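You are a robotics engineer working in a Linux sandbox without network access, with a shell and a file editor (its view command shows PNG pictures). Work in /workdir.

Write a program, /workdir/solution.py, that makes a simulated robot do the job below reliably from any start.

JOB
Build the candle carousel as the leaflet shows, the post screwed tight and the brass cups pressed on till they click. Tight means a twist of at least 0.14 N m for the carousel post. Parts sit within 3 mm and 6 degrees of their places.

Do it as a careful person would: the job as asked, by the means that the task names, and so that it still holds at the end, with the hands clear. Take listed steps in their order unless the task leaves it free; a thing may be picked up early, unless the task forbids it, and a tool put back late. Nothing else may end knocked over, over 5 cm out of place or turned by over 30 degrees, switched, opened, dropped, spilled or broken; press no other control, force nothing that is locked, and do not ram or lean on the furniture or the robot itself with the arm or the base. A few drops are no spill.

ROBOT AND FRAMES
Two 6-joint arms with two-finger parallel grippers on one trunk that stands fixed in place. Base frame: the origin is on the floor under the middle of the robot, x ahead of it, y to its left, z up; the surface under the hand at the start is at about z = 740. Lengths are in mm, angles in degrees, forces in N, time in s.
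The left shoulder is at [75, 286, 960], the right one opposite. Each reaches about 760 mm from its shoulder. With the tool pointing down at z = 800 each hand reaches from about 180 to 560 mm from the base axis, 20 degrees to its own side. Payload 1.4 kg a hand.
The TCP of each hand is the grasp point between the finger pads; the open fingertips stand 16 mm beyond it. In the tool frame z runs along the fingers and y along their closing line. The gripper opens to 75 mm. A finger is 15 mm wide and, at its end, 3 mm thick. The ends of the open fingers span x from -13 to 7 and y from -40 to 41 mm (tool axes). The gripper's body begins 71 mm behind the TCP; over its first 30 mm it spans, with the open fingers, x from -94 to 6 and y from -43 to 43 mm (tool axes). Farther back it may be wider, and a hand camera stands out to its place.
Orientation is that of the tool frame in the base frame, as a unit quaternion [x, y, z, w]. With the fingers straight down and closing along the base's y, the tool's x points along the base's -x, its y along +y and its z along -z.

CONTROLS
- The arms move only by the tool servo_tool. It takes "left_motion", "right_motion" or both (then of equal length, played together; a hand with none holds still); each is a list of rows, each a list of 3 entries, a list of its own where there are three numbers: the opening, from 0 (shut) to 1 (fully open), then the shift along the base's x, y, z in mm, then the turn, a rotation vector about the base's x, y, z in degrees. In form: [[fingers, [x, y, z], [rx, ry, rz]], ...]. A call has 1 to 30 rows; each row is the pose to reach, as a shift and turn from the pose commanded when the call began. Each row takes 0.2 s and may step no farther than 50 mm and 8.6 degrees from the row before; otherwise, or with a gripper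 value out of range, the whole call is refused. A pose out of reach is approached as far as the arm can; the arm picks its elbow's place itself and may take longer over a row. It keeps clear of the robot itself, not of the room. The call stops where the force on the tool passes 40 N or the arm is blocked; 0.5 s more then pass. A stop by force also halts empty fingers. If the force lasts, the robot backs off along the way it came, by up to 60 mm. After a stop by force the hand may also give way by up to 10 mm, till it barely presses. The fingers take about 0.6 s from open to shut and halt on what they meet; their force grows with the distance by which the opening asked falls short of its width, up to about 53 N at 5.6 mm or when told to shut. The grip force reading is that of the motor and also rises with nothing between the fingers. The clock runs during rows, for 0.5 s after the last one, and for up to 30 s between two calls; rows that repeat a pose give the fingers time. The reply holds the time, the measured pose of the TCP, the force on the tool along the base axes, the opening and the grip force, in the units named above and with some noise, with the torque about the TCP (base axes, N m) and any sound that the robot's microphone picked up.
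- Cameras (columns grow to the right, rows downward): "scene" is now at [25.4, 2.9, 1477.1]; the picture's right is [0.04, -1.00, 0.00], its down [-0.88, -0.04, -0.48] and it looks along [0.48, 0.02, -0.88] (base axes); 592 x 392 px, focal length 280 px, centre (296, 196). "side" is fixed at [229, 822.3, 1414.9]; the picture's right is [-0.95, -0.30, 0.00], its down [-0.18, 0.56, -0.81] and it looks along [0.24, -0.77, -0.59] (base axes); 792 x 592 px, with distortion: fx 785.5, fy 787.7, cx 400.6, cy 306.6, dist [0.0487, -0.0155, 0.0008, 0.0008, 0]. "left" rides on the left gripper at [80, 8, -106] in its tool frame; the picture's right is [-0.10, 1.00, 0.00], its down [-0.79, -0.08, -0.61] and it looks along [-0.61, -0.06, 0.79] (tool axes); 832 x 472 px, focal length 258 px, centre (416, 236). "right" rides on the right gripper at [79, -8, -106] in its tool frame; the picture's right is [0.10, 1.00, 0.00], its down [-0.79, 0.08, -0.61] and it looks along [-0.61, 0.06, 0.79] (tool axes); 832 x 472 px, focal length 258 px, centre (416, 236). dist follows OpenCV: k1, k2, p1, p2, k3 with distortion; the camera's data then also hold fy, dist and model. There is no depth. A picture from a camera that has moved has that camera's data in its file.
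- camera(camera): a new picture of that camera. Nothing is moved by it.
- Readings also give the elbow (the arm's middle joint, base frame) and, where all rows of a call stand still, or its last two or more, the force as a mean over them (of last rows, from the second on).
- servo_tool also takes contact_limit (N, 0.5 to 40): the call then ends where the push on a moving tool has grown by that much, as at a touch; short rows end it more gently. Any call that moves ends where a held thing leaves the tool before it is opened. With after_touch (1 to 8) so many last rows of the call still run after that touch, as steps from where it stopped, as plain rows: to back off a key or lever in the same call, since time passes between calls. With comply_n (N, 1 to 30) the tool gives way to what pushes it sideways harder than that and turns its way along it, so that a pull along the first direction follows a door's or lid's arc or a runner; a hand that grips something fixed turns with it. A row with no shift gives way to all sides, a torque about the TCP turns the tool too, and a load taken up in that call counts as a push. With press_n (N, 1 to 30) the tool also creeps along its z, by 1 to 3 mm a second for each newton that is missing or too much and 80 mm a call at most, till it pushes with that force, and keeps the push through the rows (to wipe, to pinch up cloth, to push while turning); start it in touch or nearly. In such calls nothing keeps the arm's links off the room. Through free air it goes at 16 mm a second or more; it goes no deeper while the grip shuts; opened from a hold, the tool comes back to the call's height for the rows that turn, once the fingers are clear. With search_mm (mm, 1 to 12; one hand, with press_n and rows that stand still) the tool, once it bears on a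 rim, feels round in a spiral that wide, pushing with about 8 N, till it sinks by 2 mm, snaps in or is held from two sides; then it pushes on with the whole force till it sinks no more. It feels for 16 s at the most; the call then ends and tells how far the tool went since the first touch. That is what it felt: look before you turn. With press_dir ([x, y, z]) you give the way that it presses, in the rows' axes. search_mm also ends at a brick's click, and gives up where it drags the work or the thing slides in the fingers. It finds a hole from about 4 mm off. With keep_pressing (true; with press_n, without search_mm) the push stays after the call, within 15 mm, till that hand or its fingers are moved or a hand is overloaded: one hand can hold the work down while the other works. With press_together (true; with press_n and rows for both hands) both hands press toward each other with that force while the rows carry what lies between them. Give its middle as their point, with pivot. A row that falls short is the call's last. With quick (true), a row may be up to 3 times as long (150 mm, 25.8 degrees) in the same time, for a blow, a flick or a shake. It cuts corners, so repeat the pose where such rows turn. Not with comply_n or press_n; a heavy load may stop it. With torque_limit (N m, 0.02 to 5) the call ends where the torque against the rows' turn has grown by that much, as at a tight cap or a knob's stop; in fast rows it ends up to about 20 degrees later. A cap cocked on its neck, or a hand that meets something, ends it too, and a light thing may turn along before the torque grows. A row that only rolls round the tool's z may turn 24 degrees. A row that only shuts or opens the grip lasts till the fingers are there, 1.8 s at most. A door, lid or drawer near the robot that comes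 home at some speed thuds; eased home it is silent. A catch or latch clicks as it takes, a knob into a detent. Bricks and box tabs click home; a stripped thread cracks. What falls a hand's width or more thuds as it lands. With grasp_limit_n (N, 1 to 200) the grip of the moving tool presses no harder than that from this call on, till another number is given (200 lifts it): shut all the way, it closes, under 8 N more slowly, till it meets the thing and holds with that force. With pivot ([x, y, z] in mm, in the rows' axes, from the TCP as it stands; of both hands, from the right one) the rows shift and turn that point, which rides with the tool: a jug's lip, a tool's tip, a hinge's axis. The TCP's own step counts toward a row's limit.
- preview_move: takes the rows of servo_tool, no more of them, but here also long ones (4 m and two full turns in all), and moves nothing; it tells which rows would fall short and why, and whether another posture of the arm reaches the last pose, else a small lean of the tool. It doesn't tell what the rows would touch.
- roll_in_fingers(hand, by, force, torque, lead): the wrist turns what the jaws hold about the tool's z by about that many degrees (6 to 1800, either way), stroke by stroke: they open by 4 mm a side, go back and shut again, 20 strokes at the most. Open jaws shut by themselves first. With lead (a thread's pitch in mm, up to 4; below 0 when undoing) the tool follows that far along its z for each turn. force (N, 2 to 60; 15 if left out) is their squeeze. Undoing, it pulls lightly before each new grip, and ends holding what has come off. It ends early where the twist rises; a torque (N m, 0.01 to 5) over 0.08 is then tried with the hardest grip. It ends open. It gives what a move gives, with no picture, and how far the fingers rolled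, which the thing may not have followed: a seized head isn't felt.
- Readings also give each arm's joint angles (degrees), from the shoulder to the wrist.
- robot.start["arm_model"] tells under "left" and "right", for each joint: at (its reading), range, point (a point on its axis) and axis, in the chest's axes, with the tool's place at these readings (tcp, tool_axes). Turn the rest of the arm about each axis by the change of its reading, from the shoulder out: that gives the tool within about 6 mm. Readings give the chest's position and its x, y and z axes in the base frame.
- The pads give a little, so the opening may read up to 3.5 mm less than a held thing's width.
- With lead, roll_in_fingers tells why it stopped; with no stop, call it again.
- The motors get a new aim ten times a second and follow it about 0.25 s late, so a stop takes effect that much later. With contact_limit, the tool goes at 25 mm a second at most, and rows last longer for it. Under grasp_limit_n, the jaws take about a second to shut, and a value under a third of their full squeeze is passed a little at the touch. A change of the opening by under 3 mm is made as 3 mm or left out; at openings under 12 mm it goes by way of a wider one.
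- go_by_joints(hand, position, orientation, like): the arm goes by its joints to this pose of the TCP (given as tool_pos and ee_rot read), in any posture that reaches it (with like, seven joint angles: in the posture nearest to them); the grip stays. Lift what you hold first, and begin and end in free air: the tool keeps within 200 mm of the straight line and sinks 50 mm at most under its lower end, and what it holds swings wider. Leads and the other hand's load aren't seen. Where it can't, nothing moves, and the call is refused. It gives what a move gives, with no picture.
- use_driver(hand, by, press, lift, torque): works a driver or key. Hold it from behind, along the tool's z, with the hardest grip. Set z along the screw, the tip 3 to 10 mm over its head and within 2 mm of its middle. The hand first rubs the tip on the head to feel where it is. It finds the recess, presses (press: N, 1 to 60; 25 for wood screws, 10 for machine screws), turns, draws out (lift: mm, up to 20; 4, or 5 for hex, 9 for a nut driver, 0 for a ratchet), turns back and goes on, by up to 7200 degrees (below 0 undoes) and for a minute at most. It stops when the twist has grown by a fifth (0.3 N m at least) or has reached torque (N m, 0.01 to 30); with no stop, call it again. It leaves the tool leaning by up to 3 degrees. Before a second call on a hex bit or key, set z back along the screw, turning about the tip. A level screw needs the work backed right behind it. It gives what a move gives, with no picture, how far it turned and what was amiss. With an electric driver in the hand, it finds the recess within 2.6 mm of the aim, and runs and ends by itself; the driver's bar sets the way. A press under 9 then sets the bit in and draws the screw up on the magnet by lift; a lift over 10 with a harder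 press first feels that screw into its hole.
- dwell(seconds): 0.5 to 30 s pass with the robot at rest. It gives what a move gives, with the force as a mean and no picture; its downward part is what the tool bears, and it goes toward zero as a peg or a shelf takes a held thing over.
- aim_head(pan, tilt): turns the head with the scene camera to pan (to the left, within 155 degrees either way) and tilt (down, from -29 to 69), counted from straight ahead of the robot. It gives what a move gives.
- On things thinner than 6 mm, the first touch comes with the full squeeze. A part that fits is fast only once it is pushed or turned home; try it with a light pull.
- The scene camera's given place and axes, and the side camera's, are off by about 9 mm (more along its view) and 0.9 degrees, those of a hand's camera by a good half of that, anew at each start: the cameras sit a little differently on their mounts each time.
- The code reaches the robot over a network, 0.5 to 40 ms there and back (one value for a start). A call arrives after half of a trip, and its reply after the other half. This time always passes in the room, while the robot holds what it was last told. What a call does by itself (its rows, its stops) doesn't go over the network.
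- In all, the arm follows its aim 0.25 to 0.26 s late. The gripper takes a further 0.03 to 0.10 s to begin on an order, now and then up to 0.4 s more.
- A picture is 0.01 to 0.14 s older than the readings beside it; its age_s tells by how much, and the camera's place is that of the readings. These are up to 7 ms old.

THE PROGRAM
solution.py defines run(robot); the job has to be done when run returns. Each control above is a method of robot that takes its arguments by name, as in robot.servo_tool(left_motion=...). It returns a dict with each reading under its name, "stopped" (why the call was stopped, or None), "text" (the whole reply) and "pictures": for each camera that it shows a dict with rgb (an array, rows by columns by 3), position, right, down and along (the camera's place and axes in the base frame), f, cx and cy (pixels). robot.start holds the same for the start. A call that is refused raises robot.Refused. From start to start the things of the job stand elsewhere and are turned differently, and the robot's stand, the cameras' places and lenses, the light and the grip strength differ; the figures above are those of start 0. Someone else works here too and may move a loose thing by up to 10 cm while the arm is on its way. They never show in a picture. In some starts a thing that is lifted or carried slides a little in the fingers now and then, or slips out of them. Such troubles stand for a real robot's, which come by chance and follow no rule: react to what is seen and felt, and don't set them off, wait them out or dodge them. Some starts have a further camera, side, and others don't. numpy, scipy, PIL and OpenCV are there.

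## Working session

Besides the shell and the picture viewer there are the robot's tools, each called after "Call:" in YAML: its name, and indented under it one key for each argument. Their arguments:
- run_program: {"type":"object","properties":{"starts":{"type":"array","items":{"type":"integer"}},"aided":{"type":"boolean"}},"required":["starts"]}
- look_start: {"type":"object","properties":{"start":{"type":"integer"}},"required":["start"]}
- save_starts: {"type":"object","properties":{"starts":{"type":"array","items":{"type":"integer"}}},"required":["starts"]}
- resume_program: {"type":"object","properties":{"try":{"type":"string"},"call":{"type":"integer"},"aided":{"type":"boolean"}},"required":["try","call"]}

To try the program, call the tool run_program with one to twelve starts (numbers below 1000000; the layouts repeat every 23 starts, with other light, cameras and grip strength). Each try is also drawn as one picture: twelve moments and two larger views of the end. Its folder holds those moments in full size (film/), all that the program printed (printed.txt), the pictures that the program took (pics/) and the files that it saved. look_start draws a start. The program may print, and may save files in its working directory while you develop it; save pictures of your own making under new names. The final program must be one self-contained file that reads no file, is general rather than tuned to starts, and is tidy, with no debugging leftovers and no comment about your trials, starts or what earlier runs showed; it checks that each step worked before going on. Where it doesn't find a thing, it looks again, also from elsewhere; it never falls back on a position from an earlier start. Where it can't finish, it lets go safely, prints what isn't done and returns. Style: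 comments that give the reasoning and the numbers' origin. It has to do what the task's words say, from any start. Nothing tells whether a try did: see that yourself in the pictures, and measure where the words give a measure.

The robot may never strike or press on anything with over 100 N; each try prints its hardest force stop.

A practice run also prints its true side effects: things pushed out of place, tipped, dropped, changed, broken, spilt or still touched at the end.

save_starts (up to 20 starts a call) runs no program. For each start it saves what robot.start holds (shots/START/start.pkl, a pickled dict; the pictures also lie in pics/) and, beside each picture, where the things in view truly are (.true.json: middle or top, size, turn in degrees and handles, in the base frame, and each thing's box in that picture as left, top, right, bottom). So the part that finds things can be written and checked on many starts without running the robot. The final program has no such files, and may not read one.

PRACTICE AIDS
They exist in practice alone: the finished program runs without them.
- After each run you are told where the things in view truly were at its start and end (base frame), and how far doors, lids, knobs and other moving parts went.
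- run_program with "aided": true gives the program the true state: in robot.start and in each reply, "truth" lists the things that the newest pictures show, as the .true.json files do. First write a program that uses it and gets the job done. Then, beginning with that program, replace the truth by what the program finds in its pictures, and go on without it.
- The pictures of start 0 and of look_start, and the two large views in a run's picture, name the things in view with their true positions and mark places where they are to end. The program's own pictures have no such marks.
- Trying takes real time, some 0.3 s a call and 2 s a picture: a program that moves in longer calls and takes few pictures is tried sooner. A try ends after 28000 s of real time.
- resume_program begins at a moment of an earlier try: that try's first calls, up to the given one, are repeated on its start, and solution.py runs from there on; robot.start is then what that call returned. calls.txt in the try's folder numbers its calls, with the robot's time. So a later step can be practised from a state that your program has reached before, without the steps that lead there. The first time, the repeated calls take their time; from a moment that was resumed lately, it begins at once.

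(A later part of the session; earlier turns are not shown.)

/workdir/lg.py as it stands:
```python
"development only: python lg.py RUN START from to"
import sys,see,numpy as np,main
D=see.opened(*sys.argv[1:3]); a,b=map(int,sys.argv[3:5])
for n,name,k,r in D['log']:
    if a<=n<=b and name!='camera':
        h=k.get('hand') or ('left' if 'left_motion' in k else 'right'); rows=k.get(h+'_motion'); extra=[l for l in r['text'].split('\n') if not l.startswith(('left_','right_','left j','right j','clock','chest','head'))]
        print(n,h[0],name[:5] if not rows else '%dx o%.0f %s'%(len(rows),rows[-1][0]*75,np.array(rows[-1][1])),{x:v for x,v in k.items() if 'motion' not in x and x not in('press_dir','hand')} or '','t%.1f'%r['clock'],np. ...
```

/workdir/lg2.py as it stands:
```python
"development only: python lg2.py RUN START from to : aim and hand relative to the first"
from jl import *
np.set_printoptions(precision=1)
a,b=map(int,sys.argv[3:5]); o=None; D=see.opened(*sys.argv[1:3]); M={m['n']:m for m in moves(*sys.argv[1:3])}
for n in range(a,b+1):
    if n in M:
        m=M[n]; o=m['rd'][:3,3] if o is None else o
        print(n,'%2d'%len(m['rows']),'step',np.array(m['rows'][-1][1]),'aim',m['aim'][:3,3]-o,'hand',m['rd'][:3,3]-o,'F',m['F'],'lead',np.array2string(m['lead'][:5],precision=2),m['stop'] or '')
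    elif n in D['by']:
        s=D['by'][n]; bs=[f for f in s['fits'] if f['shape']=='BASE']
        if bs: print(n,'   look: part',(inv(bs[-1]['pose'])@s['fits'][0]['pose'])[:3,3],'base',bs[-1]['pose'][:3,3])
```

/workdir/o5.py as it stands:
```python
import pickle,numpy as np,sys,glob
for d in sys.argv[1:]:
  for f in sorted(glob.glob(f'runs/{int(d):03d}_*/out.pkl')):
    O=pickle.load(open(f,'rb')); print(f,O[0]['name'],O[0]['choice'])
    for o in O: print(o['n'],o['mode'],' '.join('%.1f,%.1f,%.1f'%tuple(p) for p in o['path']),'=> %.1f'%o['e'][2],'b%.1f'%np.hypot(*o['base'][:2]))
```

Call:
resume_program:
  try: "025_start2"
  call: 261

```text
start 2: the program ran to its end; ended at 666 s after 188 calls; force stops 0; side effects: cr cup1 is still touched; picture: runs/032_start2/film.png
truly, at the start (base frame, mm): carousel base middle [454.0, -101.0, 757.0], turned -92.0 degrees; red taper candle middle [457.0, -302.0, 785.0], turned -85.0 degrees; wax fir tree middle [271.0, -118.0, 768.0], turned -72.0 degrees; red taper candle middle [461.0, -346.0, 785.0], turned -85.0 degrees; wax fir tree middle [375.0, -370.0, 768.0], turned 89.0 degrees; red taper candle middle [464.0, -391.0, 785.0], turned -85.0 degrees; wax fir tree middle [557.0, -341.0, 768.0], turned -178.0 degrees; red taper candle middle [468.0, -436.0, 785.0], turned -85.0 degrees; wax fir tree middle [303.0, -237.0, 768.0], turned -75.0 degrees; rotor hub middle [425.0, 55.0, 755.0], turned 94.0 degrees; rotor vane middle [617.0, 46.0, 750.0], turned 167.0 degrees; rotor vane middle [324.0, 166.0, 750.0], turned 23.0 degrees; rotor vane middle [695.0, 284.0, 750.0], turned -3.0 degrees; rotor vane middle [424.0, 241.0, 750.0], turned 167.0 degrees; rotor vane middle [278.0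, 24.0, 750.0], turned 161.0 degrees; rotor vane middle [644.0, 196.0, 750.0], turned -27.0 degrees
truly, at the end (base frame, mm): carousel base middle [455.0, -100.0, 757.0], turned -91.0 degrees; red taper candle middle [457.0, -302.0, 785.0], turned -85.0 degrees; wax fir tree middle [417.0, -62.0, 783.0], turned -34.0 degrees; red taper candle middle [461.0, -346.0, 785.0], turned -85.0 degrees; wax fir tree middle [494.0, -63.0, 783.0], turned 111.0 degrees; red taper candle middle [464.0, -391.0, 785.0], turned -85.0 degrees; wax fir tree middle [416.0, -138.0, 783.0], turned -146.0 degrees; red taper candle middle [468.0, -436.0, 785.0], turned -85.0 degrees; wax fir tree middle [492.0, -139.0, 783.0], turned -91.0 degrees; rotor hub middle [425.0, 55.0, 755.0], turned 94.0 degrees; rotor vane middle [617.0, 46.0, 750.0], turned 167.0 degrees; rotor vane middle [324.0, 166.0, 750.0], turned 23.0 degrees; rotor vane middle [695.0, 284.0, 750.0], turned -3.0 degrees; rotor vane middle [424.0, 241.0, 750.0], turned 167.0 degrees; rotor vane middle [278.0, 24.0, 750.0], turned 161.0 degrees; rotor vane middle [644.0, 196.0, 750.0], turned -27.0 degrees
resumed 025_start2 261
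Trouble: a cup slipped out of the right hand
```

```bash
cd /workdir; python o5.py 31 32; cat runs/031*/trace.txt | cut -c1-60
```

```text
runs/031_start4/out.pkl tree 1
230 1.0 0.3,2.3,10.1 1.7,0.8,10.4 0.4,1.7,10.4 -0.1,-2.8,8.7 1.3,-0.5,8.7 0.0,-1.5,8.2 1.3,-1.7,8.1 1.2,-1.4,8.2 => 8.3 b2.5
247 3.0 -0.6,1.1,9.0 0.4,0.6,9.5 0.2,1.5,10.4 1.2,-0.2,9.7 0.1,1.9,9.7 0.3,1.5,10.4 1.5,-1.2,9.2 0.0,1.4,10.0 => 10.3 b0.4
264 tap -0.8,-0.7,8.6 0.1,0.3,9.3 -1.0,-0.0,10.0 0.7,-1.1,9.2 0.1,-0.0,9.1 -0.4,0.6,10.1 1.4,-0.9,9.8 -0.4,-0.4,9.7 => 10.2 b0.6
281 1.0 0.4,-0.7,9.5 0.6,-0.6,10.0 -0.5,0.7,10.1 0.6,-1.3,9.5 0.3,0.2,9.5 -0.2,0.8,10.2 0.9,-0.6,9.4 0.2,0.0,9.7 => 10.0 b2.3
298 3.0 0.6,-0.9,8.4 0.6,-0.9,8.7 0.2,-0.8,8.8 0.8,-1.7,8.8 0.5,-1.4,8.9 0.1,-0.8,8.8 0.8,-2.3,8.4 0.6,-1.9,8.5 => 8.6 b1.6
315 tap 0.1,0.3,10.3 -0.6,-0.5,9.1 -0.6,1.7,10.4 -0.9,1.1,10.8 -0.0,0.3,10.7 -1.0,1.6,10.4 0.9,0.8,10.9 -0.6,0.5,10.2 => 10.6 b1.3
332 1.0 0.4,-1.7,9.5 -0.5,-0.4,9.8 -0.3,0.5,10.0 0.9,-1.6,9.7 0.1,-0.3,9.5 -0.3,0.5,10.0 0.5,-1.0,9.2 0.2,-0.1,9.4 => 10.0 b0.2
349 3.0 -1.0,-0.4,9.5 -0.2,-0.6,9.5 -0.5,0.7,10.1 0.4,-0.8,10.1 0.3,-0.4,9.9 -0.5,0.6,10.1 0.1,-0.7,9.3 -0.3,0.1,9.3 => 10.1 b2.2
366 tap -0.5,-0.7,8.7 -0.5,-0.9,8.3 -0.1,0.0,9.6 -0.1,-1.2,9.3 0.6,-0.4,9.2 -1.0,0.7,10.1 -0.1,0.3,9.9 -0.4,0.5,10.0 => 10.4 b0.6
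383 1.0 2.5,0.4,9.9 2.3,0.6,10.5 0.7,1.7,10.4 0.5,-1.8,9.6 0.1,0.6,9.8 -0.6,1.0,10.1 0.5,-1.0,9.6 -0.1,0.4,9.6 => 10.1 b1.5
400 3.0 0.0,-1.2,8.6 -0.2,-0.0,8.2 0.2,-0.9,8.8 0.4,-1.3,7.9 0.3,-1.2,7.7 0.1,-1.0,8.5 0.9,-1.9,7.3 0.9,-1.6,7.8 => 8.6 b2.2
417 tap -0.5,-0.5,8.9 -0.5,-0.3,9.0 -1.7,1.3,10.7 -1.8,0.5,10.5 0.4,0.7,10.2 -1.0,1.7,10.2 0.0,0.2,9.9 -0.1,0.2,10.2 => 10.1 b1.6
434 1.0 -0.3,1.3,9.9 1.1,-0.4,10.1 -0.6,1.5,10.5 0.9,-0.9,9.9 0.1,1.1,10.3 -0.4,1.7,10.3 1.0,-0.8,9.4 -0.4,1.3,9.7 => 10.4 b1.6
451 3.0 1.3,-1.8,9.3 0.4,-0.6,9.4 -0.0,-0.1,9.5 0.3,-0.9,9.0 0.6,-0.6,9.0 -0.0,-0.1,9.3 1.1,-1.4,8.6 0.8,-0.9,8.8 => 9.3 b0.5
468 tap -0.1,0.9,9.4 -0.1,0.9,9.6 -1.0,1.9,10.4 -0.4,0.6,10.0 0.2,0.6,10.5 -1.0,1.6,10.3 0.0,-0.4,9.9 -0.1,0.0,9.8 => 10.2 b0.9
runs/032_start2/out.pkl cup 4
322 1.0 0.0,0.1,5.5 0.1,-0.4,5.3 -1.1,-0.5,3.6 => 3.6 b0.4
330 3.0 -0.2,-1.0,4.1 -0.4,-0.2,2.3 => 2.6 b0.2
338 tap -0.6,-0.6,3.8 -0.7,0.3,2.4 => 2.5 b0.8
348 1.0 0.6,-0.3,5.4 -0.9,-0.3,4.5 -0.9,-0.3,2.6 => 2.5 b0.4
358 3.0 0.9,0.5,6.3 -0.4,-0.5,3.8 -0.8,-0.2,2.4 => 2.4 b0.4
366 tap -0.3,-0.0,4.4 0.2,-0.9,3.4 => 3.0 b0.6
374 1.0 0.2,-1.4,4.1 -0.6,0.1,2.3 => 2.3 b0.6
384 3.0 -1.3,0.7,5.8 0.5,-0.4,4.8 -0.7,-0.3,2.6 => 2.5 b0.3
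395 tap -2.3,-1.7,7.2 -0.9,-0.6,5.2 -0.2,0.1,4.1 -0.0,-0.8,2.1 => 2.4 b0.4
403 1.0 1.4,-0.0,5.4 -0.5,-0.1,2.6 => 2.4 b0.6
411 3.0 0.6,-1.9,4.5 0.1,-0.4,2.7 => 2.4 b0.4
422 tap -2.4,-2.2,7.2 0.1,-0.4,5.5 -0.4,-0.2,3.6 0.5,-0.6,2.9 => 3.1 b0.7
432 1.0 -0.8,1.4,5.1 0.1,0.1,5.3 -0.8,-0.3,2.6 => 2.6 b0.5
442 3.0 1.1,-2.2,5.6 -0.3,0.5,4.4 -0.4,-0.5,2.4 => 2.4 b0.3
449 tap -1.1,0.8,3.1 => 3.1 b1.0
202 tree r 1 =3.4 3s 5.1,-4.7,47.0 -1.9,1.0,16.0 0.4,1.7,10.
```

```bash
cd /workdir; python see.py 31 4 | head -12 | cut -c1-200; python lg2.py 31 4 203 232 | cut -c1-150; python see.py 31 4 $(python see.py 31 4 | awk '{print $1}' | head -6) h=100 z=2;  python see.py 32 2 | head -5 | cut -c1-200; python lg.py 32 2 262 276
```

```text
205 r take TREE 0.98/44 [-1.9 -0.9  2.   0.   0.   0. ]
208 r take TREE 0.71/78 [ 0.4 -0.2  2.8 -0.  -0.   0.4]
213 r observe TREE 0.62/55 [ 0.1 -1.2  1.2 -0.3  0.1  0. ] TREE 0.78/55 [ 0.5 -3.   2.6 -7.5 -1.7 -0. ] TREE 0.78/55 [ 0.5 -3.   2.6 -7.5 -1.7 -0. ] BASE 0.91/454 [-2.8 -0.2 -0.1 -0.3  0.3 -0.4] BASE 
216 r observe TREE 0.82/56 [ 0.1 -0.   0.1 -0.1 -0.2  0. ] BASE 0.95/465 [ 1.3 -0.6 -0.1  0.1  0.1 -0.1]
220 r observe TREE 0.82/56 [ 0.1 -0.1  0.1 -0.2 -0.3  0. ] BASE 0.95/461 [-0.2 -0.1  0.9  0.  -0.1  0.1]
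224 r observe TREE 0.80/56 [ 0.1 -0.1  0.2 -0.2 -0.3  0. ] BASE 0.94/463 [-1.3  1.7 -0.7 -0.   0.   0.2]
228 r observe TREE 0.80/56 [ 0.1 -0.1  0.2 -0.1 -0.2  0. ] BASE 0.94/465 [ 0.   0.4  0.7  0.  -0.   0. ]
233 r observe TREE 0.82/56 [ 0.1 -0.1  0.2 -0.1 -0.3  0. ] BASE 0.96/463 [ 0.9 -1.6 -0.3 -0.1 -0.  -0.1]
237 r observe TREE 0.84/56 [ 0.1 -0.1  0.1 -0.1 -0.2  0. ] BASE 0.97/463 [-0.1 -0.  -0.3 -0.   0.  -0. ]
241 r observe TREE 0.82/56 [ 0.1 -0.1  0.2 -0.1 -0.2  0. ] BASE 0.94/465 [-0.2  0.4  0.1  0.   0.   0. ]
245 r observe TREE 0.79/56 [ 0.1 -0.1  0.1 -0.2 -0.3  0. ] BASE 0.96/463 [-0. -0.  0. -0. -0. -0.]
250 r observe TREE 0.80/56 [ 0.1 -0.1  0.2 -0.1 -0.2  0. ] BASE 0.96/468 [-0.2  0.4  0.1  0.   0.   0.1]
203 22 step [-203.1  432.9  153.8] aim [-1.9 -0.2  1.9] hand [ 0.0  0.0  0.0] F [ 0.9 -0.1 -1.0] lead [-0.05 -0.45 -0.04  0.38  0.40] 
204 14 step [ 176.9  122.5 -139.6] aim [ 175.0 -737.7 -137.7] hand [ 176.2 -736.9 -135.3] F [-0.9 -0.3  0.1] lead [ 0.13  0.29  0.41 -0.22  0.44] 
206  2 step [ -2.0  -0.8 -13.0] aim [ 173.0 -738.5 -150.7] hand [ 173.5 -737.9 -149.0] F [ 0.1 -0.2  0.6] lead [ 0.09  0.26  0.16 -0.14  0.36] 
207  4 step [ -0.3   0.2 -46.0] aim [ 172.7 -738.3 -196.7] hand [ 172.2 -738.4 -195.9] F [-1.8 -0.5  0.4] lead [ 0.07 -0.13  0.32 -0.49  0.12] 
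209  5 step [ -0.1   0.4 -12.5] aim [ 172.6 -737.9 -209.1] hand [ 173.1 -737.7 -207.1] F [ 3.6  0.8 -1.3] lead [ 0.03  0.35 -0.03 -0.11  0.10] 
210  2 step [ 0.0  0.0  0.0] aim [ 172.6 -737.9 -209.1] hand [ 172.4 -737.9 -208.3] F [ 0.0 -0.2 -0.6] lead [ 0.07  0.22 -0.14  0.00  0.18] 
211  3 step [-0.1 -0.1 30.8] aim [ 172.6 -738.0 -178.3] hand [ 171.2 -738.1 -182.7] F [-0.4 -0.5 -0.9] lead [-0.07 -0.64 -0.13  0.31 -0.09] 
212 25 step [ 115.2  319.9   23.2] aim [ 287.8 -418.1 -155.1] hand [ 290.2 -421.3 -151.5] F [ 1.5  0.8  0.7] lead [ 0.38  0.85 -0.86  0.56 -0.13] 
213    look: part [ 42.6 -41.7  60.6] base [ 471.4   50.9  740.4]
214  4 step [ -2.4   0.0 -14.3] aim [ 285.4 -418.1 -169.4] hand [ 284.5 -419.0 -172.0] F [-8.0 -1.7  0.8] lead [-0.07  0.33 -0.93  0.60 -0.63] 
215  2 step [ -0.1   0.1 -14.0] aim [ 285.4 -418.0 -183.4] hand [ 284.9 -418.6 -182.9] F [ 0.8  0.4  0.8] lead [-0.08  0.91 -1.45  0.97 -0.58] 
216    look: part [ 36.3 -37.1  31.0] base [ 472.6   50.3  740.3]
217  6 step [  1.7  -0.8 -11.6] aim [ 287.0 -418.9 -195.0] hand [ 286.7 -416.3 -188.6] F [-4.4 -2.6  2.4] lead [-0.34  1.00 -0.40 -0.07 -0.33] 
218  3 step [ 0.2 -0.7  4.6] aim [ 287.2 -419.5 -190.4] hand [ 288.0 -417.8 -188.3] F [-0.2  0.5  0.4] lead [-0.20  0.43 -0.30  0.48 -0.27] 
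219  3 step [-2.3 -0.8  0.3] aim [ 284.9 -420.3 -190.0] hand [ 287.0 -417.8 -187.8] F [ 7.4  2.6 -1.3] lead [-0.20  0.35 -0.25  1.00 -0.10] 
220    look: part [ 38.7 -36.5  25.4] base [ 472.5   50.1  741.2]
221  3 step [ 1.3 -2.7  0.9] aim [ 286.1 -423.0 -189.2] hand [ 286.1 -421.6 -189.1] F [ 2.5  1.2 -0.6] lead [-0.18  0.44 -0.86  0.99 -0.14] 
222  3 step [ 1.3  4.2 -1.7] aim [ 287.4 -418.9 -190.8] hand [ 287.6 -419.3 -189.1] F [-2.5  0.3  0.3] lead [ 0.04  0.51 -0.64  0.40 -0.02] 
223  3 step [-2.7 -0.2  0.0] aim [ 284.8 -419.1 -190.8] hand [ 285.8 -419.3 -190.5] F [ 1.3 -0.3 -0.4] lead [ 0.04  0.04  0.02  0.16 -0.08] 
224    look: part [ 38.1 -39.7  23.2] base [ 471.1   51.8  740.5]
225  3 step [ 2.3  2.1 -1.3] aim [ 287.0 -417.1 -192.1] hand [ 286.5 -418.5 -190.4] F [-3.2 -2.5  1.8] lead [ 0.11  0.46 -0.48 -0.22 -0.07] 
226  3 step [-2.2  2.1  0.0] aim [ 284.9 -415.0 -192.1] hand [ 286.4 -418.3 -190.3] F [ 1.7 -1.7  1.2] lead [ 0.39  0.17  0.11 -0.54  0.01] 
227  3 step [-3.2 -1.4  0.1] aim [ 281.6 -416.3 -192.0] hand [ 285.6 -418.6 -190.1] F [ 6.9  0.4 -0.6] lead [ 0.37  0.08  0.25  0.24 -0.03] 
228    look: part [ 38.1 -39.5  23.3] base [ 471.2   52.3  741.2]
229  2 step [ 4.3 -2.0  1.7] aim [ 285.9 -418.4 -190.4] hand [ 286.1 -418.5 -189.8] F [-3.8 -1.3 -0.7] lead [-0.05  0.47 -0.67  0.53 -0.34] 
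230  3 step [ 0.2 -0.1 10.7] aim [ 286.1 -418.5 -179.7] hand [ 285.8 -419.3 -185.7] F [-2.4 -1.1  0.1] lead [ 0.00 -0.72  0.26  0.05 -0.33] 
231  2 step [-0.7  1.8 10.8] aim [ 285.3 -416.7 -168.9] hand [ 286.0 -418.1 -170.5] F [-5.6 -2.0  1.0] lead [ 0.12 -0.41  0.62 -0.51 -0.25] 
232  2 step [ -0.1   0.1 -14.0] aim [ 285.3 -416.6 -182.9] hand [ 287.1 -417.3 -180.8] F [ 5.8  1.6 -2.0] lead [ 0.10 -0.08  0.75 -0.55 -0.17] 
263 r take CUP 0.93/59 [ 0.7 -0.5  1.1 -0.  -0.  -0.3]
266 r take CUP 0.91/80 [ 0.5 -0.5 -1.3 -0.1  0.1 -0.3]
304 r take CUP 0.96/57 [ 1.7 -0.   0.8  0.  -0.  -0.3]
307 r take CUP 0.85/80 [ 1.1 -0.4 -1.5 -0.   0.   0.1]
312 r observe CUP 1.00/36 [ 1.   0.6 -0.1  0.1 -0.2 -0. ] BASE 0.81/702 [-0.9  0.1  0.9 -0.1 -0.2 -0.1] BASE 0.81/702 [-0.9  0.1  0.9 -0.1 -0.2 -0.1]
262 r 14x o38 [ -28.1 -316.8   17.9]  t444.2 [ 385.7 -456.4  837.3] F [-1.7  1.4  0.1] Mz 0.01 w 38.5 
264 r 2x o38 [  0.5  -0.4 -13.9]  t445.3 [ 386.6 -456.7  824.4] F [ 0.2  0.4 -0.4] Mz 0.02 w 38.5 
265 r 5x o38 [ -0.7   0.1 -45.9] {'contact_limit': 20} t447.6 [ 386.4 -457.9  777. ] F [-2.9  1.4  1.1] Mz -0.02 w 38.5 
267 r 5x o38 [ -1.6   0.6 -16.3] {'contact_limit': 20} t449.3 [ 385.2 -457.1  761.1] F [0.6 0.3 0.6] Mz 0.0 w 38.5 
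268 r 2x o0 [0. 0. 0.] {'grasp_limit_n': 30} t450.8 [ 384.4 -456.6  759.3] F [0.1 0.4 0.3] Mz 0.0 w 23.8 
269 r 4x o0 [ 1.5 -0.4 29.6]  t452.7 [ 384.7 -456.8  787.2] F [-2.3  1.2 -0.3] Mz 0.04 w 0.4 stopped in row 4 (right hand): the held thing left the tool; the commanded pose is now the measured one
270 r 1x o0 [0. 0. 0.]  t453.5 [ 384.9 -456.8  787.3] F [ 0.7  0.  -0.7] Mz 0.0 w 0.0 
271 r 2x o12 [0. 0. 0.] {'grasp_limit_n': 200} t454.4 [ 385.  -456.6  787.3] F [-1.   0.5 -0.7] Mz -0.03 w 12.1 
272 r 4x o12 [ 0.6  0.1 30.1]  t455.8 [ 384.5 -455.6  814.1] F [ 2.6 -2.5 -1.6] Mz 0.0 w 12.1 
273 r 11x o12 [-125.3   76.7  147.7]  t458.6 [ 261.9 -379.8  965. ] F [ 0.8 -0.1  0.3] Mz -0.01 w 12.1 
275 r 11x o12 [  0. 210.   0.]  t461.4 [ 260.7 -170.6  965.9] F [1.  0.4 1.4] Mz -0.02 w 12.1 
```

View /workdir/v/a.png

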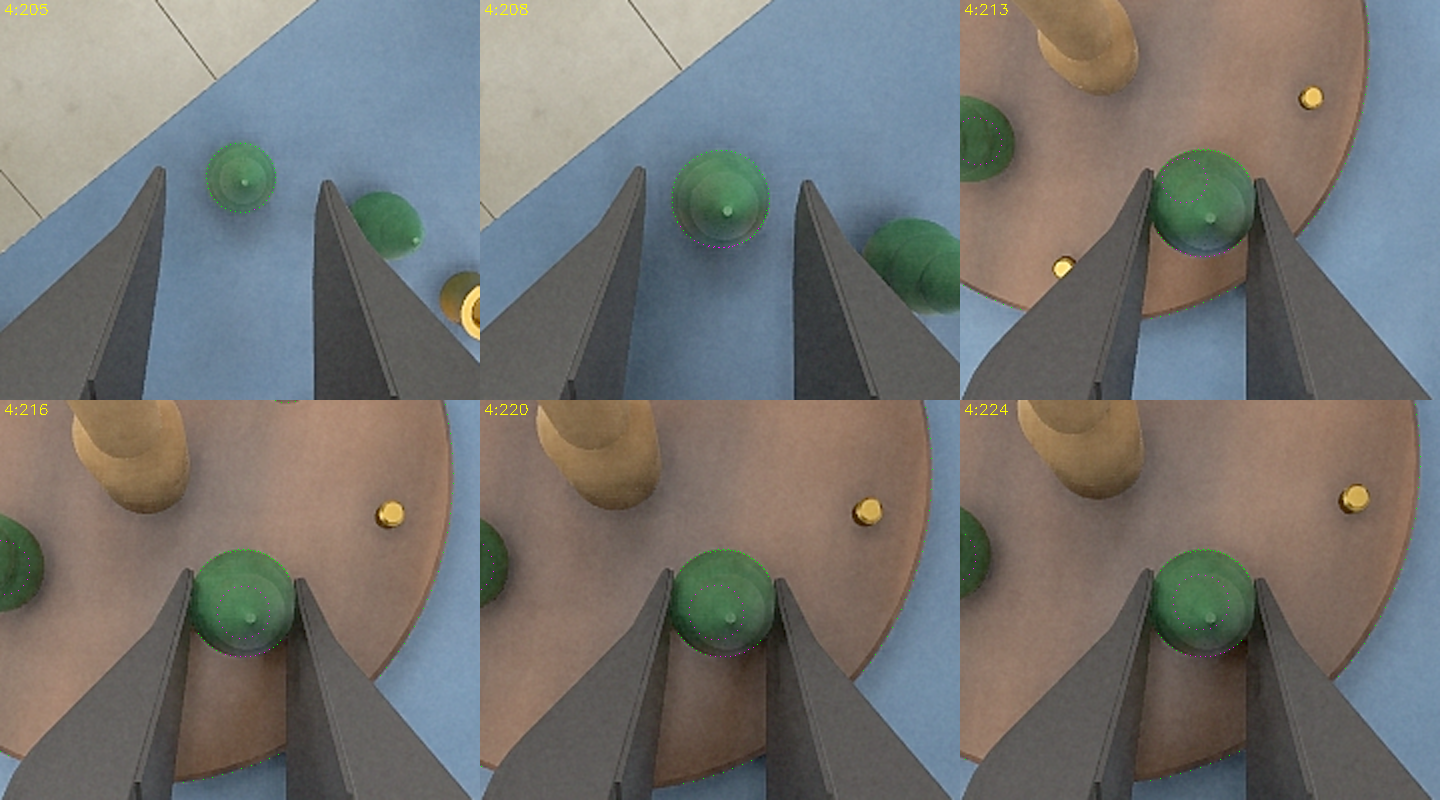

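```bash
cd /workdir; ls; wc -l src/*.py; cat stub.py; cat dev.py; cat build.py; cat ed.py
```

```text
__pycache__
build.py
col.py
cs.py
dev.py
dz.py
dz2.py
dz3.py
ed.py
exp1.py
exp2.py
exp3.py
exp4.py
exp5.py
f3.py
f4.py
f5.py
f6.py
f7.py
fing.py
fit0.py
fit1.py
fit2.py
fr.py
geo.py
geo1.py
geo2.py
geo3.py
geo4.py
geo5.py
geo6.py
hy.py
hy2.py
jl.py
k1.py
k2.py
kin0.py
lg.py
lg2.py
main.py
mon.txt
o1.txt
o2.txt
o5.py
off.py
only.txt
pf.py
pics
rec.py
resume.txt
rp.py
runs
see.py
shots
solution.py
src
start0
stub.py
t.py
t2.py
t3.py
tg.py
trk.py
truth.py
v
vw.py
  103 src/a_frames.py
  144 src/b_shapes.py
  255 src/c_vision.py
  246 src/d_arm.py
  107 src/e_calibrate.py
  132 src/f_parts.py
  126 src/g_world.py
  190 src/h_plan.py
  198 src/i_bench.py
  213 src/j_handle.py
  150 src/k_job.py
 1864 total
import sys; sys.path.insert(0,'/workdir')
import dev
def run(robot): dev.go(robot)
"development only: recording, checkpoints, overlays"
import pickle,os,sys,time,numpy as np,cv2,main
np.set_printoptions(precision=1,suppress=True,linewidth=190)
class Rec:
    def __init__(s,robot,n=0): s.r=robot; s.start=robot.start; s.Refused=robot.Refused; s.n=n; s.log=[]; s.shots=[]; s.marks={}
    def __getattr__(s,name):
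        if name.startswith('_'): raise AttributeError(name)
        def call(**k):
            r=getattr(s.r,name)(**k); s.n+=1; s.log.append((s.n,name,k,{a:b for a,b in r.items() if a!='pictures'})); return r
        return call
R=None
def install(robot,n=0):
    global R; R=Rec(robot,n); look=main.Arm.look; init=main.Fit.__init__
    def look2(a):
        s=look(a); s.rec=dict(n=R.n,arm=a.name,eye=s.eye,tool=s.tool,width=s.width,f=s.f,centre=s.centre,fits=[],tag=sys._getframe(1).f_code.co_name); R.shots.append(s.rec); return s
    def init2(f,shots,shape,prior,*a,**k):
        init(f,shots,shape,prior,*a,**k)
        if len(shots)==1 and hasattr(shots[0],'rec') and shots[0].rec['tag']!='pictures':
            name=[n for n,v in vars(main).items() if isinstance(v,main.Shape) and v.pieces is getattr(shape,'first',shape).pieces and v.mouths is getattr(shape,'first',shape).mouths]; shots[0].rec['fits'].append(dict(shape=name[0] if name else '?',pose=f.pose,prior=prior,share=f.share,count=f.count,doubt=f.doubt))
    main.Arm.look=look2; main.Fit.__init__=init2; return R
class P(pickle.Pickler):
    def persistent_id(s,o):
        if isinstance(o,Rec): return ('robot',)
        if isinstance(o,main.Kind): return ('kind',o.name)
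        if isinstance(o,main.Shape): return ('shape',[n for n,v in vars(main).items() if v is o][0])
        if isinstance(o,main.Shot): return ('none',)
class U(pickle.Unpickler):
    def persistent_load(s,p): return R if p[0]=='robot' else main.KINDS[p[1]] if p[0]=='kind' else getattr(main,p[1]) if p[0]=='shape' else None
def mark(job,label=''):
    for a in job.arms: a.reply={k:v for k,v in a.reply.items() if k!='pictures'}
    with open(f'ck_{R.n}.pkl','wb') as f: P(f).dump(job)
    R.marks[R.n]=label
def load(path):
    return U(open(path,'rb')).load()
def save(): pickle.dump(dict(log=R.log,shots=R.shots,marks=R.marks),open('dev.pkl','wb'))
def begin(robot,cls):
    "a fresh job, or the checkpoint named in /workdir/resume.txt if this is a resumed try"
    if robot.start.get('clock',0)>0 or 'left_tool_pos' not in robot.start:
        def off(line):
            d,n=line.split(); j=load(f'/workdir/runs/{d}/ck_{n}.pkl'); S=robot.start
            if 'left_tool_pos' in S: return sum(main.norm(a.reading[:3,3]-S[a.name+'_tool_pos']) for a in j.arms)
            return min(main.norm((a.reading@a.given_mount)[:3,3]-S['pictures'][a.name]['position']) for a in j.arms if a.name in S['pictures'])
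        d,n=min(open('/workdir/resume.txt').read().strip().split('\n'),key=off).split()
        install(robot,int(n)); job=load(f'/workdir/runs/{d}/ck_{n}.pkl'); job.__class__=cls; print('resumed',d,n); return job,True
    return cls(install(robot)),False
def trace(*a):
    with open('trace.txt','a') as f: print(*a,file=f)
class J(main.Builder):
  def observe(s,leg,wide=False):
    m=super().observe(leg,wide); s.tr.append('%.1f,%.1f,%.1f'%tuple(m[:3])); return m
  def next_kind(s):
    n=super().next_kind()
    if os.path.exists('/workdir/only.txt'):
      held=[a.load.kind.name for a in s.arms if a.load]; n=next(iter(held+[k for k in open('/workdir/only.txt').read().split() if len(s.built(k))<main.KINDS[k].count]),None)
    return n
  def press(s,leg,*a):
    n=R.n; r=super().press(leg,*a); s.tr.append('P%d%s%s'%(R.n-n,'' if r else '!',np.int32(leg.arm.force) if leg.part.kind.name=='cup' else '')); return r
  def check(s,shot,part):
    f=super().check(shot,part); s.tr.append('chk %s %.2f'%(main.gap(f.pose,part.pose)[2:5],f.share))
  def step(s):
    mark(s); s.tr=[]; s.t0=time.time(); n=R.n
    try: super().step()
    except main.Trouble as t: s.tr.append('TROUBLE %s'%t); raise
    finally: trace(n,*s.tr)
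  def carry(s,leg):
    s.tr+=[leg.part.kind.name,leg.arm.name[0],leg.choice%len(main.GRASPS[leg.part.kind.name]),'%s%.1f %.0fs'%('=' if leg.seat else '>',leg.cost,time.time()-s.t0)]; super().carry(leg)
  def screw(s,post):
    b=s.base; super().screw(post); s.tr+=['screw',main.gap(s.base,b)[[0,1,5]]]
  def take_stock(s,shots):
    super().take_stock(shots); trace(R.n,'stock',s.base[:2,3],*['%s%d'%(n[:2],len(s.loose(n))) for n in main.KINDS],[(p.kind.name,round(main.tilt(p.pose))) for p in s.parts if p.kind.round and main.tilt(p.pose)>10])
def go(robot,until=None):
    import traceback
    job,resumed=begin(robot,J)
    try:
        if not resumed: job.first_look()
        job.build(); mark(job); print('built',[len(job.built(k)) for k in main.KINDS])
    except Exception: print(traceback.format_exc()[-700:])
    finally: save()
import glob,sys
src=''.join(open(f).read() for f in sorted(glob.glob('/workdir/src/*.py')))
open('/workdir/main.py','w').write(src)
"development only: small editing helpers"
def sub(f,a,b):
    f='/workdir/src/'+f; s=open(f).read(); assert s.count(a)==1,(f,a,s.count(a)); open(f,'w').write(s.replace(a,b))
def between(f,a,b,new):
    f='/workdir/src/'+f; s=open(f).read(); assert s.count(a)==1,(f,a,s.count(a)); i=s.index(a); j=s.index(b,i+1) if b else len(s); open(f,'w').write(s[:i]+new+s[j:])
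```

```bash
cd /workdir; cat src/a_frames.py src/b_shapes.py
```

```text
"""Builds the candle carousel in the leaflet's order: post, trees, cups, candles, hub, vanes.

The motors' readings miss the true hand by degrees, so everything rests on the hand cameras:
the arms are first calibrated on the carousel's base, every part is found by fitting its shape
to pictures, and each part is steered onto its seat with both of them in one picture.
Lengths are in mm, angles in degrees, and a pose is a 4 x 4 matrix.
"""
import copy
import itertools
from functools import cached_property

import cv2
import numpy as np
from scipy import ndimage
from scipy.optimize import least_squares
from scipy.spatial import ConvexHull, cKDTree
from scipy.spatial.transform import Rotation


class Trouble(Exception):
    """One attempt at a step went wrong; the caller may look again and retry."""


# ---------------------------------------------------------------------------------------------
# Poses
# ---------------------------------------------------------------------------------------------

X, Y, Z = np.eye(3)
TABLE = 740.0


def norm(v):
    return np.linalg.norm(v, axis=-1)


def unit(v):
    return v / np.maximum(norm(v), 1e-9)[..., None]


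def wrap(angle, period=360.0):
    return (angle + period / 2) % period - period / 2


def ramp(x, zero, one):
    return np.clip((x - zero) / (one - zero), 0, 1)


def shift(v):
    pose = np.eye(4)
    pose[:3, 3] = v
    return pose


def turn(rotvec, about=(0, 0, 0)):
    pose = np.eye(4)
    pose[:3, :3] = cv2.Rodrigues(np.radians(np.asarray(rotvec, float)))[0]
    pose[:3, 3] = about - pose[:3, :3] @ about
    return pose


def twist(step, about):
    """A turn by step[3:] about a point, then a shift by step[:3]."""
    return shift(step[:3]) @ turn(step[3:], about)


def inv(pose):
    return np.linalg.inv(pose)


def apply(pose, points):
    return np.asarray(points, float) @ pose[:3, :3].T + pose[:3, 3]


def rotvec(pose):
    return Rotation.from_matrix(pose[..., :3, :3]).as_rotvec(degrees=True)


def gap(to, start, point=(0, 0, 0)):
    """The twist from one pose to another, about a point given in the body's own frame."""
    return np.r_[apply(to, point) - apply(start, point), rotvec(to @ inv(start))]


def heading(v):
    return np.degrees(np.arctan2(v[1], v[0]))


def angle_between(a, b):
    return np.degrees(np.arctan2(norm(np.cross(a, b)), np.dot(a, b)))


def tilt(pose):
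    return angle_between(pose[:3, 2], Z)


def swing(a, b):
    """The shortest rotation vector that takes direction a to direction b."""
    return unit(np.cross(a, b)) * angle_between(a, b)


def tool_pose(position, yaw=0.0, pitch=0.0, roll=0.0):
    """Fingers down, the camera looking along yaw; pitch leans the fingertips that way."""
    return (shift(position) @ turn(yaw * Z) @ turn(roll * X) @ turn(-pitch * Y)
            @ np.diag([-1.0, 1, -1, 1]))


# ---------------------------------------------------------------------------------------------
# Shapes. All sizes were measured in close pictures. A round part's origin is the middle of its
# underside, with z along its axis.
# ---------------------------------------------------------------------------------------------

def circle(radius, height, count=32, centre=(0, 0)):
    a = np.radians(np.arange(count) * 360 / count)
    return np.c_[centre[0] + radius * np.cos(a), centre[1] + radius * np.sin(a),
                 np.full(count, float(height))]


def lathe(*profile, count=32, centre=(0, 0)):
    """A convex turned piece, from (radius, height) pairs."""
    return np.vstack([circle(r, z, count, centre) for r, z in profile])


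def box(xs, ys, zs):
    return np.array(list(itertools.product(xs, ys, zs)), float)


def polar(radius, angle):
    return radius * np.array([np.cos(np.radians(angle)), np.sin(np.radians(angle))])


class Shape:
    """A union of convex pieces in one colour, perhaps with dark holes that open upwards."""

    def __init__(self, colour, pieces, mouths=None):
        self.colour, self.pieces, self.mouths = colour, pieces, mouths
        self.corners = np.vstack(pieces)
        self.middle = (self.corners.min(0) + self.corners.max(0)) / 2
        self.hidden_below = -np.inf

    def sunk(self, depth):
        """The same shape with its foot that deep in a hole, where no camera sees it."""
        shape = copy.copy(self)
        shape.hidden_below = self.corners[:, 2].min() + depth
        return shape

    @cached_property
    def planes(self):
        return [np.unique(ConvexHull(piece).equations.round(4), axis=0) for piece in self.pieces]

    def distance(self, points):
        """From each point to the shape (a little short near corners); negative inside."""
        return np.min([(points @ p[:, :3].T + p[:, 3]).max(1) for p in self.planes], axis=0)

    def scatter(self, nearest, farthest, count):
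        """Evenly spread points whose distance from the shape lies in a range."""
        points = np.random.default_rng(0).uniform(self.corners.min(0) - farthest,
                                                  self.corners.max(0) + farthest, (40000, 3))
        distance = self.distance(points)
        points = points[(distance > nearest) & (distance < farthest)]
        chosen, apart = [], np.full(len(points), np.inf)
        for _ in range(count):
            chosen.append(points[apart.argmax()])
            apart = np.minimum(apart, norm(points - chosen[-1]))
        return np.array(chosen)

    @cached_property
    def core(self):
        return self.scatter(-99, -0.8, 60)

    @cached_property
    def halo(self):
        return self.scatter(4, 8, 80)

    @cached_property
    def skin(self):
        """Points about 4 mm apart on the surface, for checking clearance."""
        area = sum(ConvexHull(piece).area for piece in self.pieces)
        return self.scatter(-1.5, 0.3, min(int(area / 16), 2500))


class Group:
    """Shapes that move as one body: the first in its own frame, the others at poses on it."""

    def __init__(self, shape, others):
        self.middle, self.first, self.others = shape.middle, shape, others


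def round_mouths(radius, height, centres, count=24):
    return (np.vstack([circle(radius, height, count, c) for c in centres]),
            np.vstack([circle(1, 0, count) for _ in centres]))


def slot_mouths(x0, x1, y, height, poses):
    t, one = np.linspace(0.15, 0.85, 5), np.ones(5)
    points = np.vstack([np.c_[x0 + (x1 - x0) * t, s * y * one, height * one] for s in (-1, 1)]
                       + [np.c_[x * one, y * (2 * t - 1), height * one] for x in (x0, x1)])
    outward = np.repeat([-Y, Y, -X, X], 5, axis=0)
    return (np.vstack([apply(pose, points) for pose in poses]),
            np.vstack([outward @ pose[:3, :3].T for pose in poses]))


def bevelled(xs, ys, zs, bevel=0.6):
    inner = [np.add(span, (bevel, -bevel)) for span in (xs, ys, zs)]
    return np.vstack([box(xs, *inner[1:]), box(inner[0], ys, inner[2]), box(*inner[:2], zs)])


def fingers(width):
    """Both fingers in the tool frame. A station is z, near x, far x and thickness."""
    stations = [(16, 6.5, -3.9, 2.8), (12, 5.6, -7.9, 3.4), (0, 6.8, -18.2, 5.4),
                (-12, 6.8, -25.4, 7.8), (-30, 6.8, -33.3, 15.4), (-55, 6.8, -52, 25.8)]
    pieces = []
    for side in (-1, 1):
        rings = [np.array([[near, 0, z], [far, 0, z], [near, t, z], [far, min(t, 3 + t / 5), z]])
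                 * [1, side, 1] + side * width / 2 * Y for z, near, far, t in stations]
        pieces += [np.vstack(rings[a:b]) for a, b in ((0, 3), (2, 4), (3, 5), (4, 6))]
    return Shape("dark", pieces)


def gripper(width):
    """All of the hand that its own camera sees: fingers, their sliders and the body."""
    slider = width / 2 + 28
    return Shape("dark", fingers(width).pieces + [box((-70, 8), (-slider, slider), (-72, -55)),
                                                  box((-94, 10), (-50, 50), (-125, -62))])


HOLES = [polar(54, 45 + 90 * k) for k in range(4)]
PINS = [polar(78, 90 * k) for k in range(4)]
BASE = Shape("brown", [lathe((98, 0), (100, 2.2), (100, 17), (97, 20), count=96)],
             round_mouths(8.4, 19, HOLES))
PIN = Shape("brass", [lathe((3.9, 0), (3.9, 4), (3.1, 6.1), count=16)])
POST = Shape("beech", [lathe((13, 0), (14, 1), (14, 31), (9, 39)), lathe((9, 39), (7.9, 113.5)),
                       lathe((7.9, 113.5), (10.9, 120.5), (10.9, 123.5))])
TREE = Shape("green", [lathe((7, 0), (8, 1), (8, 8.5)),
                       lathe((14.3, 8.5), (14.3, 15.7), (9.3, 25.7)),
                       lathe((11.7, 25.7), (11.7, 30.6), (5.9, 38.1)),
                       lathe((8.1, 38.1), (8.1, 39.6), (0.8, 54.2))])
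CUP = Shape("brass", [lathe((11.7, 0), (12.4, 0.7), (12.4, 2.6), (10.8, 9)),
                      lathe((10.8, 9), (9.6, 20.7)), lathe((9.6, 20.7), (12.7, 23.4), (12.7, 24.4))])
CANDLE = Shape("red", [lathe((6.3, 0), (7, 0.7), (7, 59.5), (2.6, 69.5))])
SLOTS = [turn(60 * k * Z) for k in range(6)]
HUB = Shape("red", [lathe((16, 0), (28, 5), (28, 30.3), (27.3, 31), count=64)],
            slot_mouths(14.8, 24.15, 3.15, 29.9, SLOTS))
# A vane's origin is where the tenon leaves the bar; x runs out to the blade, the tenon along -z.
VANE = Shape("birch", [
    bevelled((-5.5, 34.3), (-5, 5), (0, 12)),
    np.vstack([box((-4.5, 4.5), (-3, 3), (1, -12)), box((-3.5, 3.5), (-2, 2), (-13,))]),
    apply(shift(6 * Z) @ turn(30 * X), np.vstack([
        box((x,), (-half, half), (-1.2, 1.2)) for x, half in ((28, 7), (85.6, 19), (94.5, 12))]))])
```

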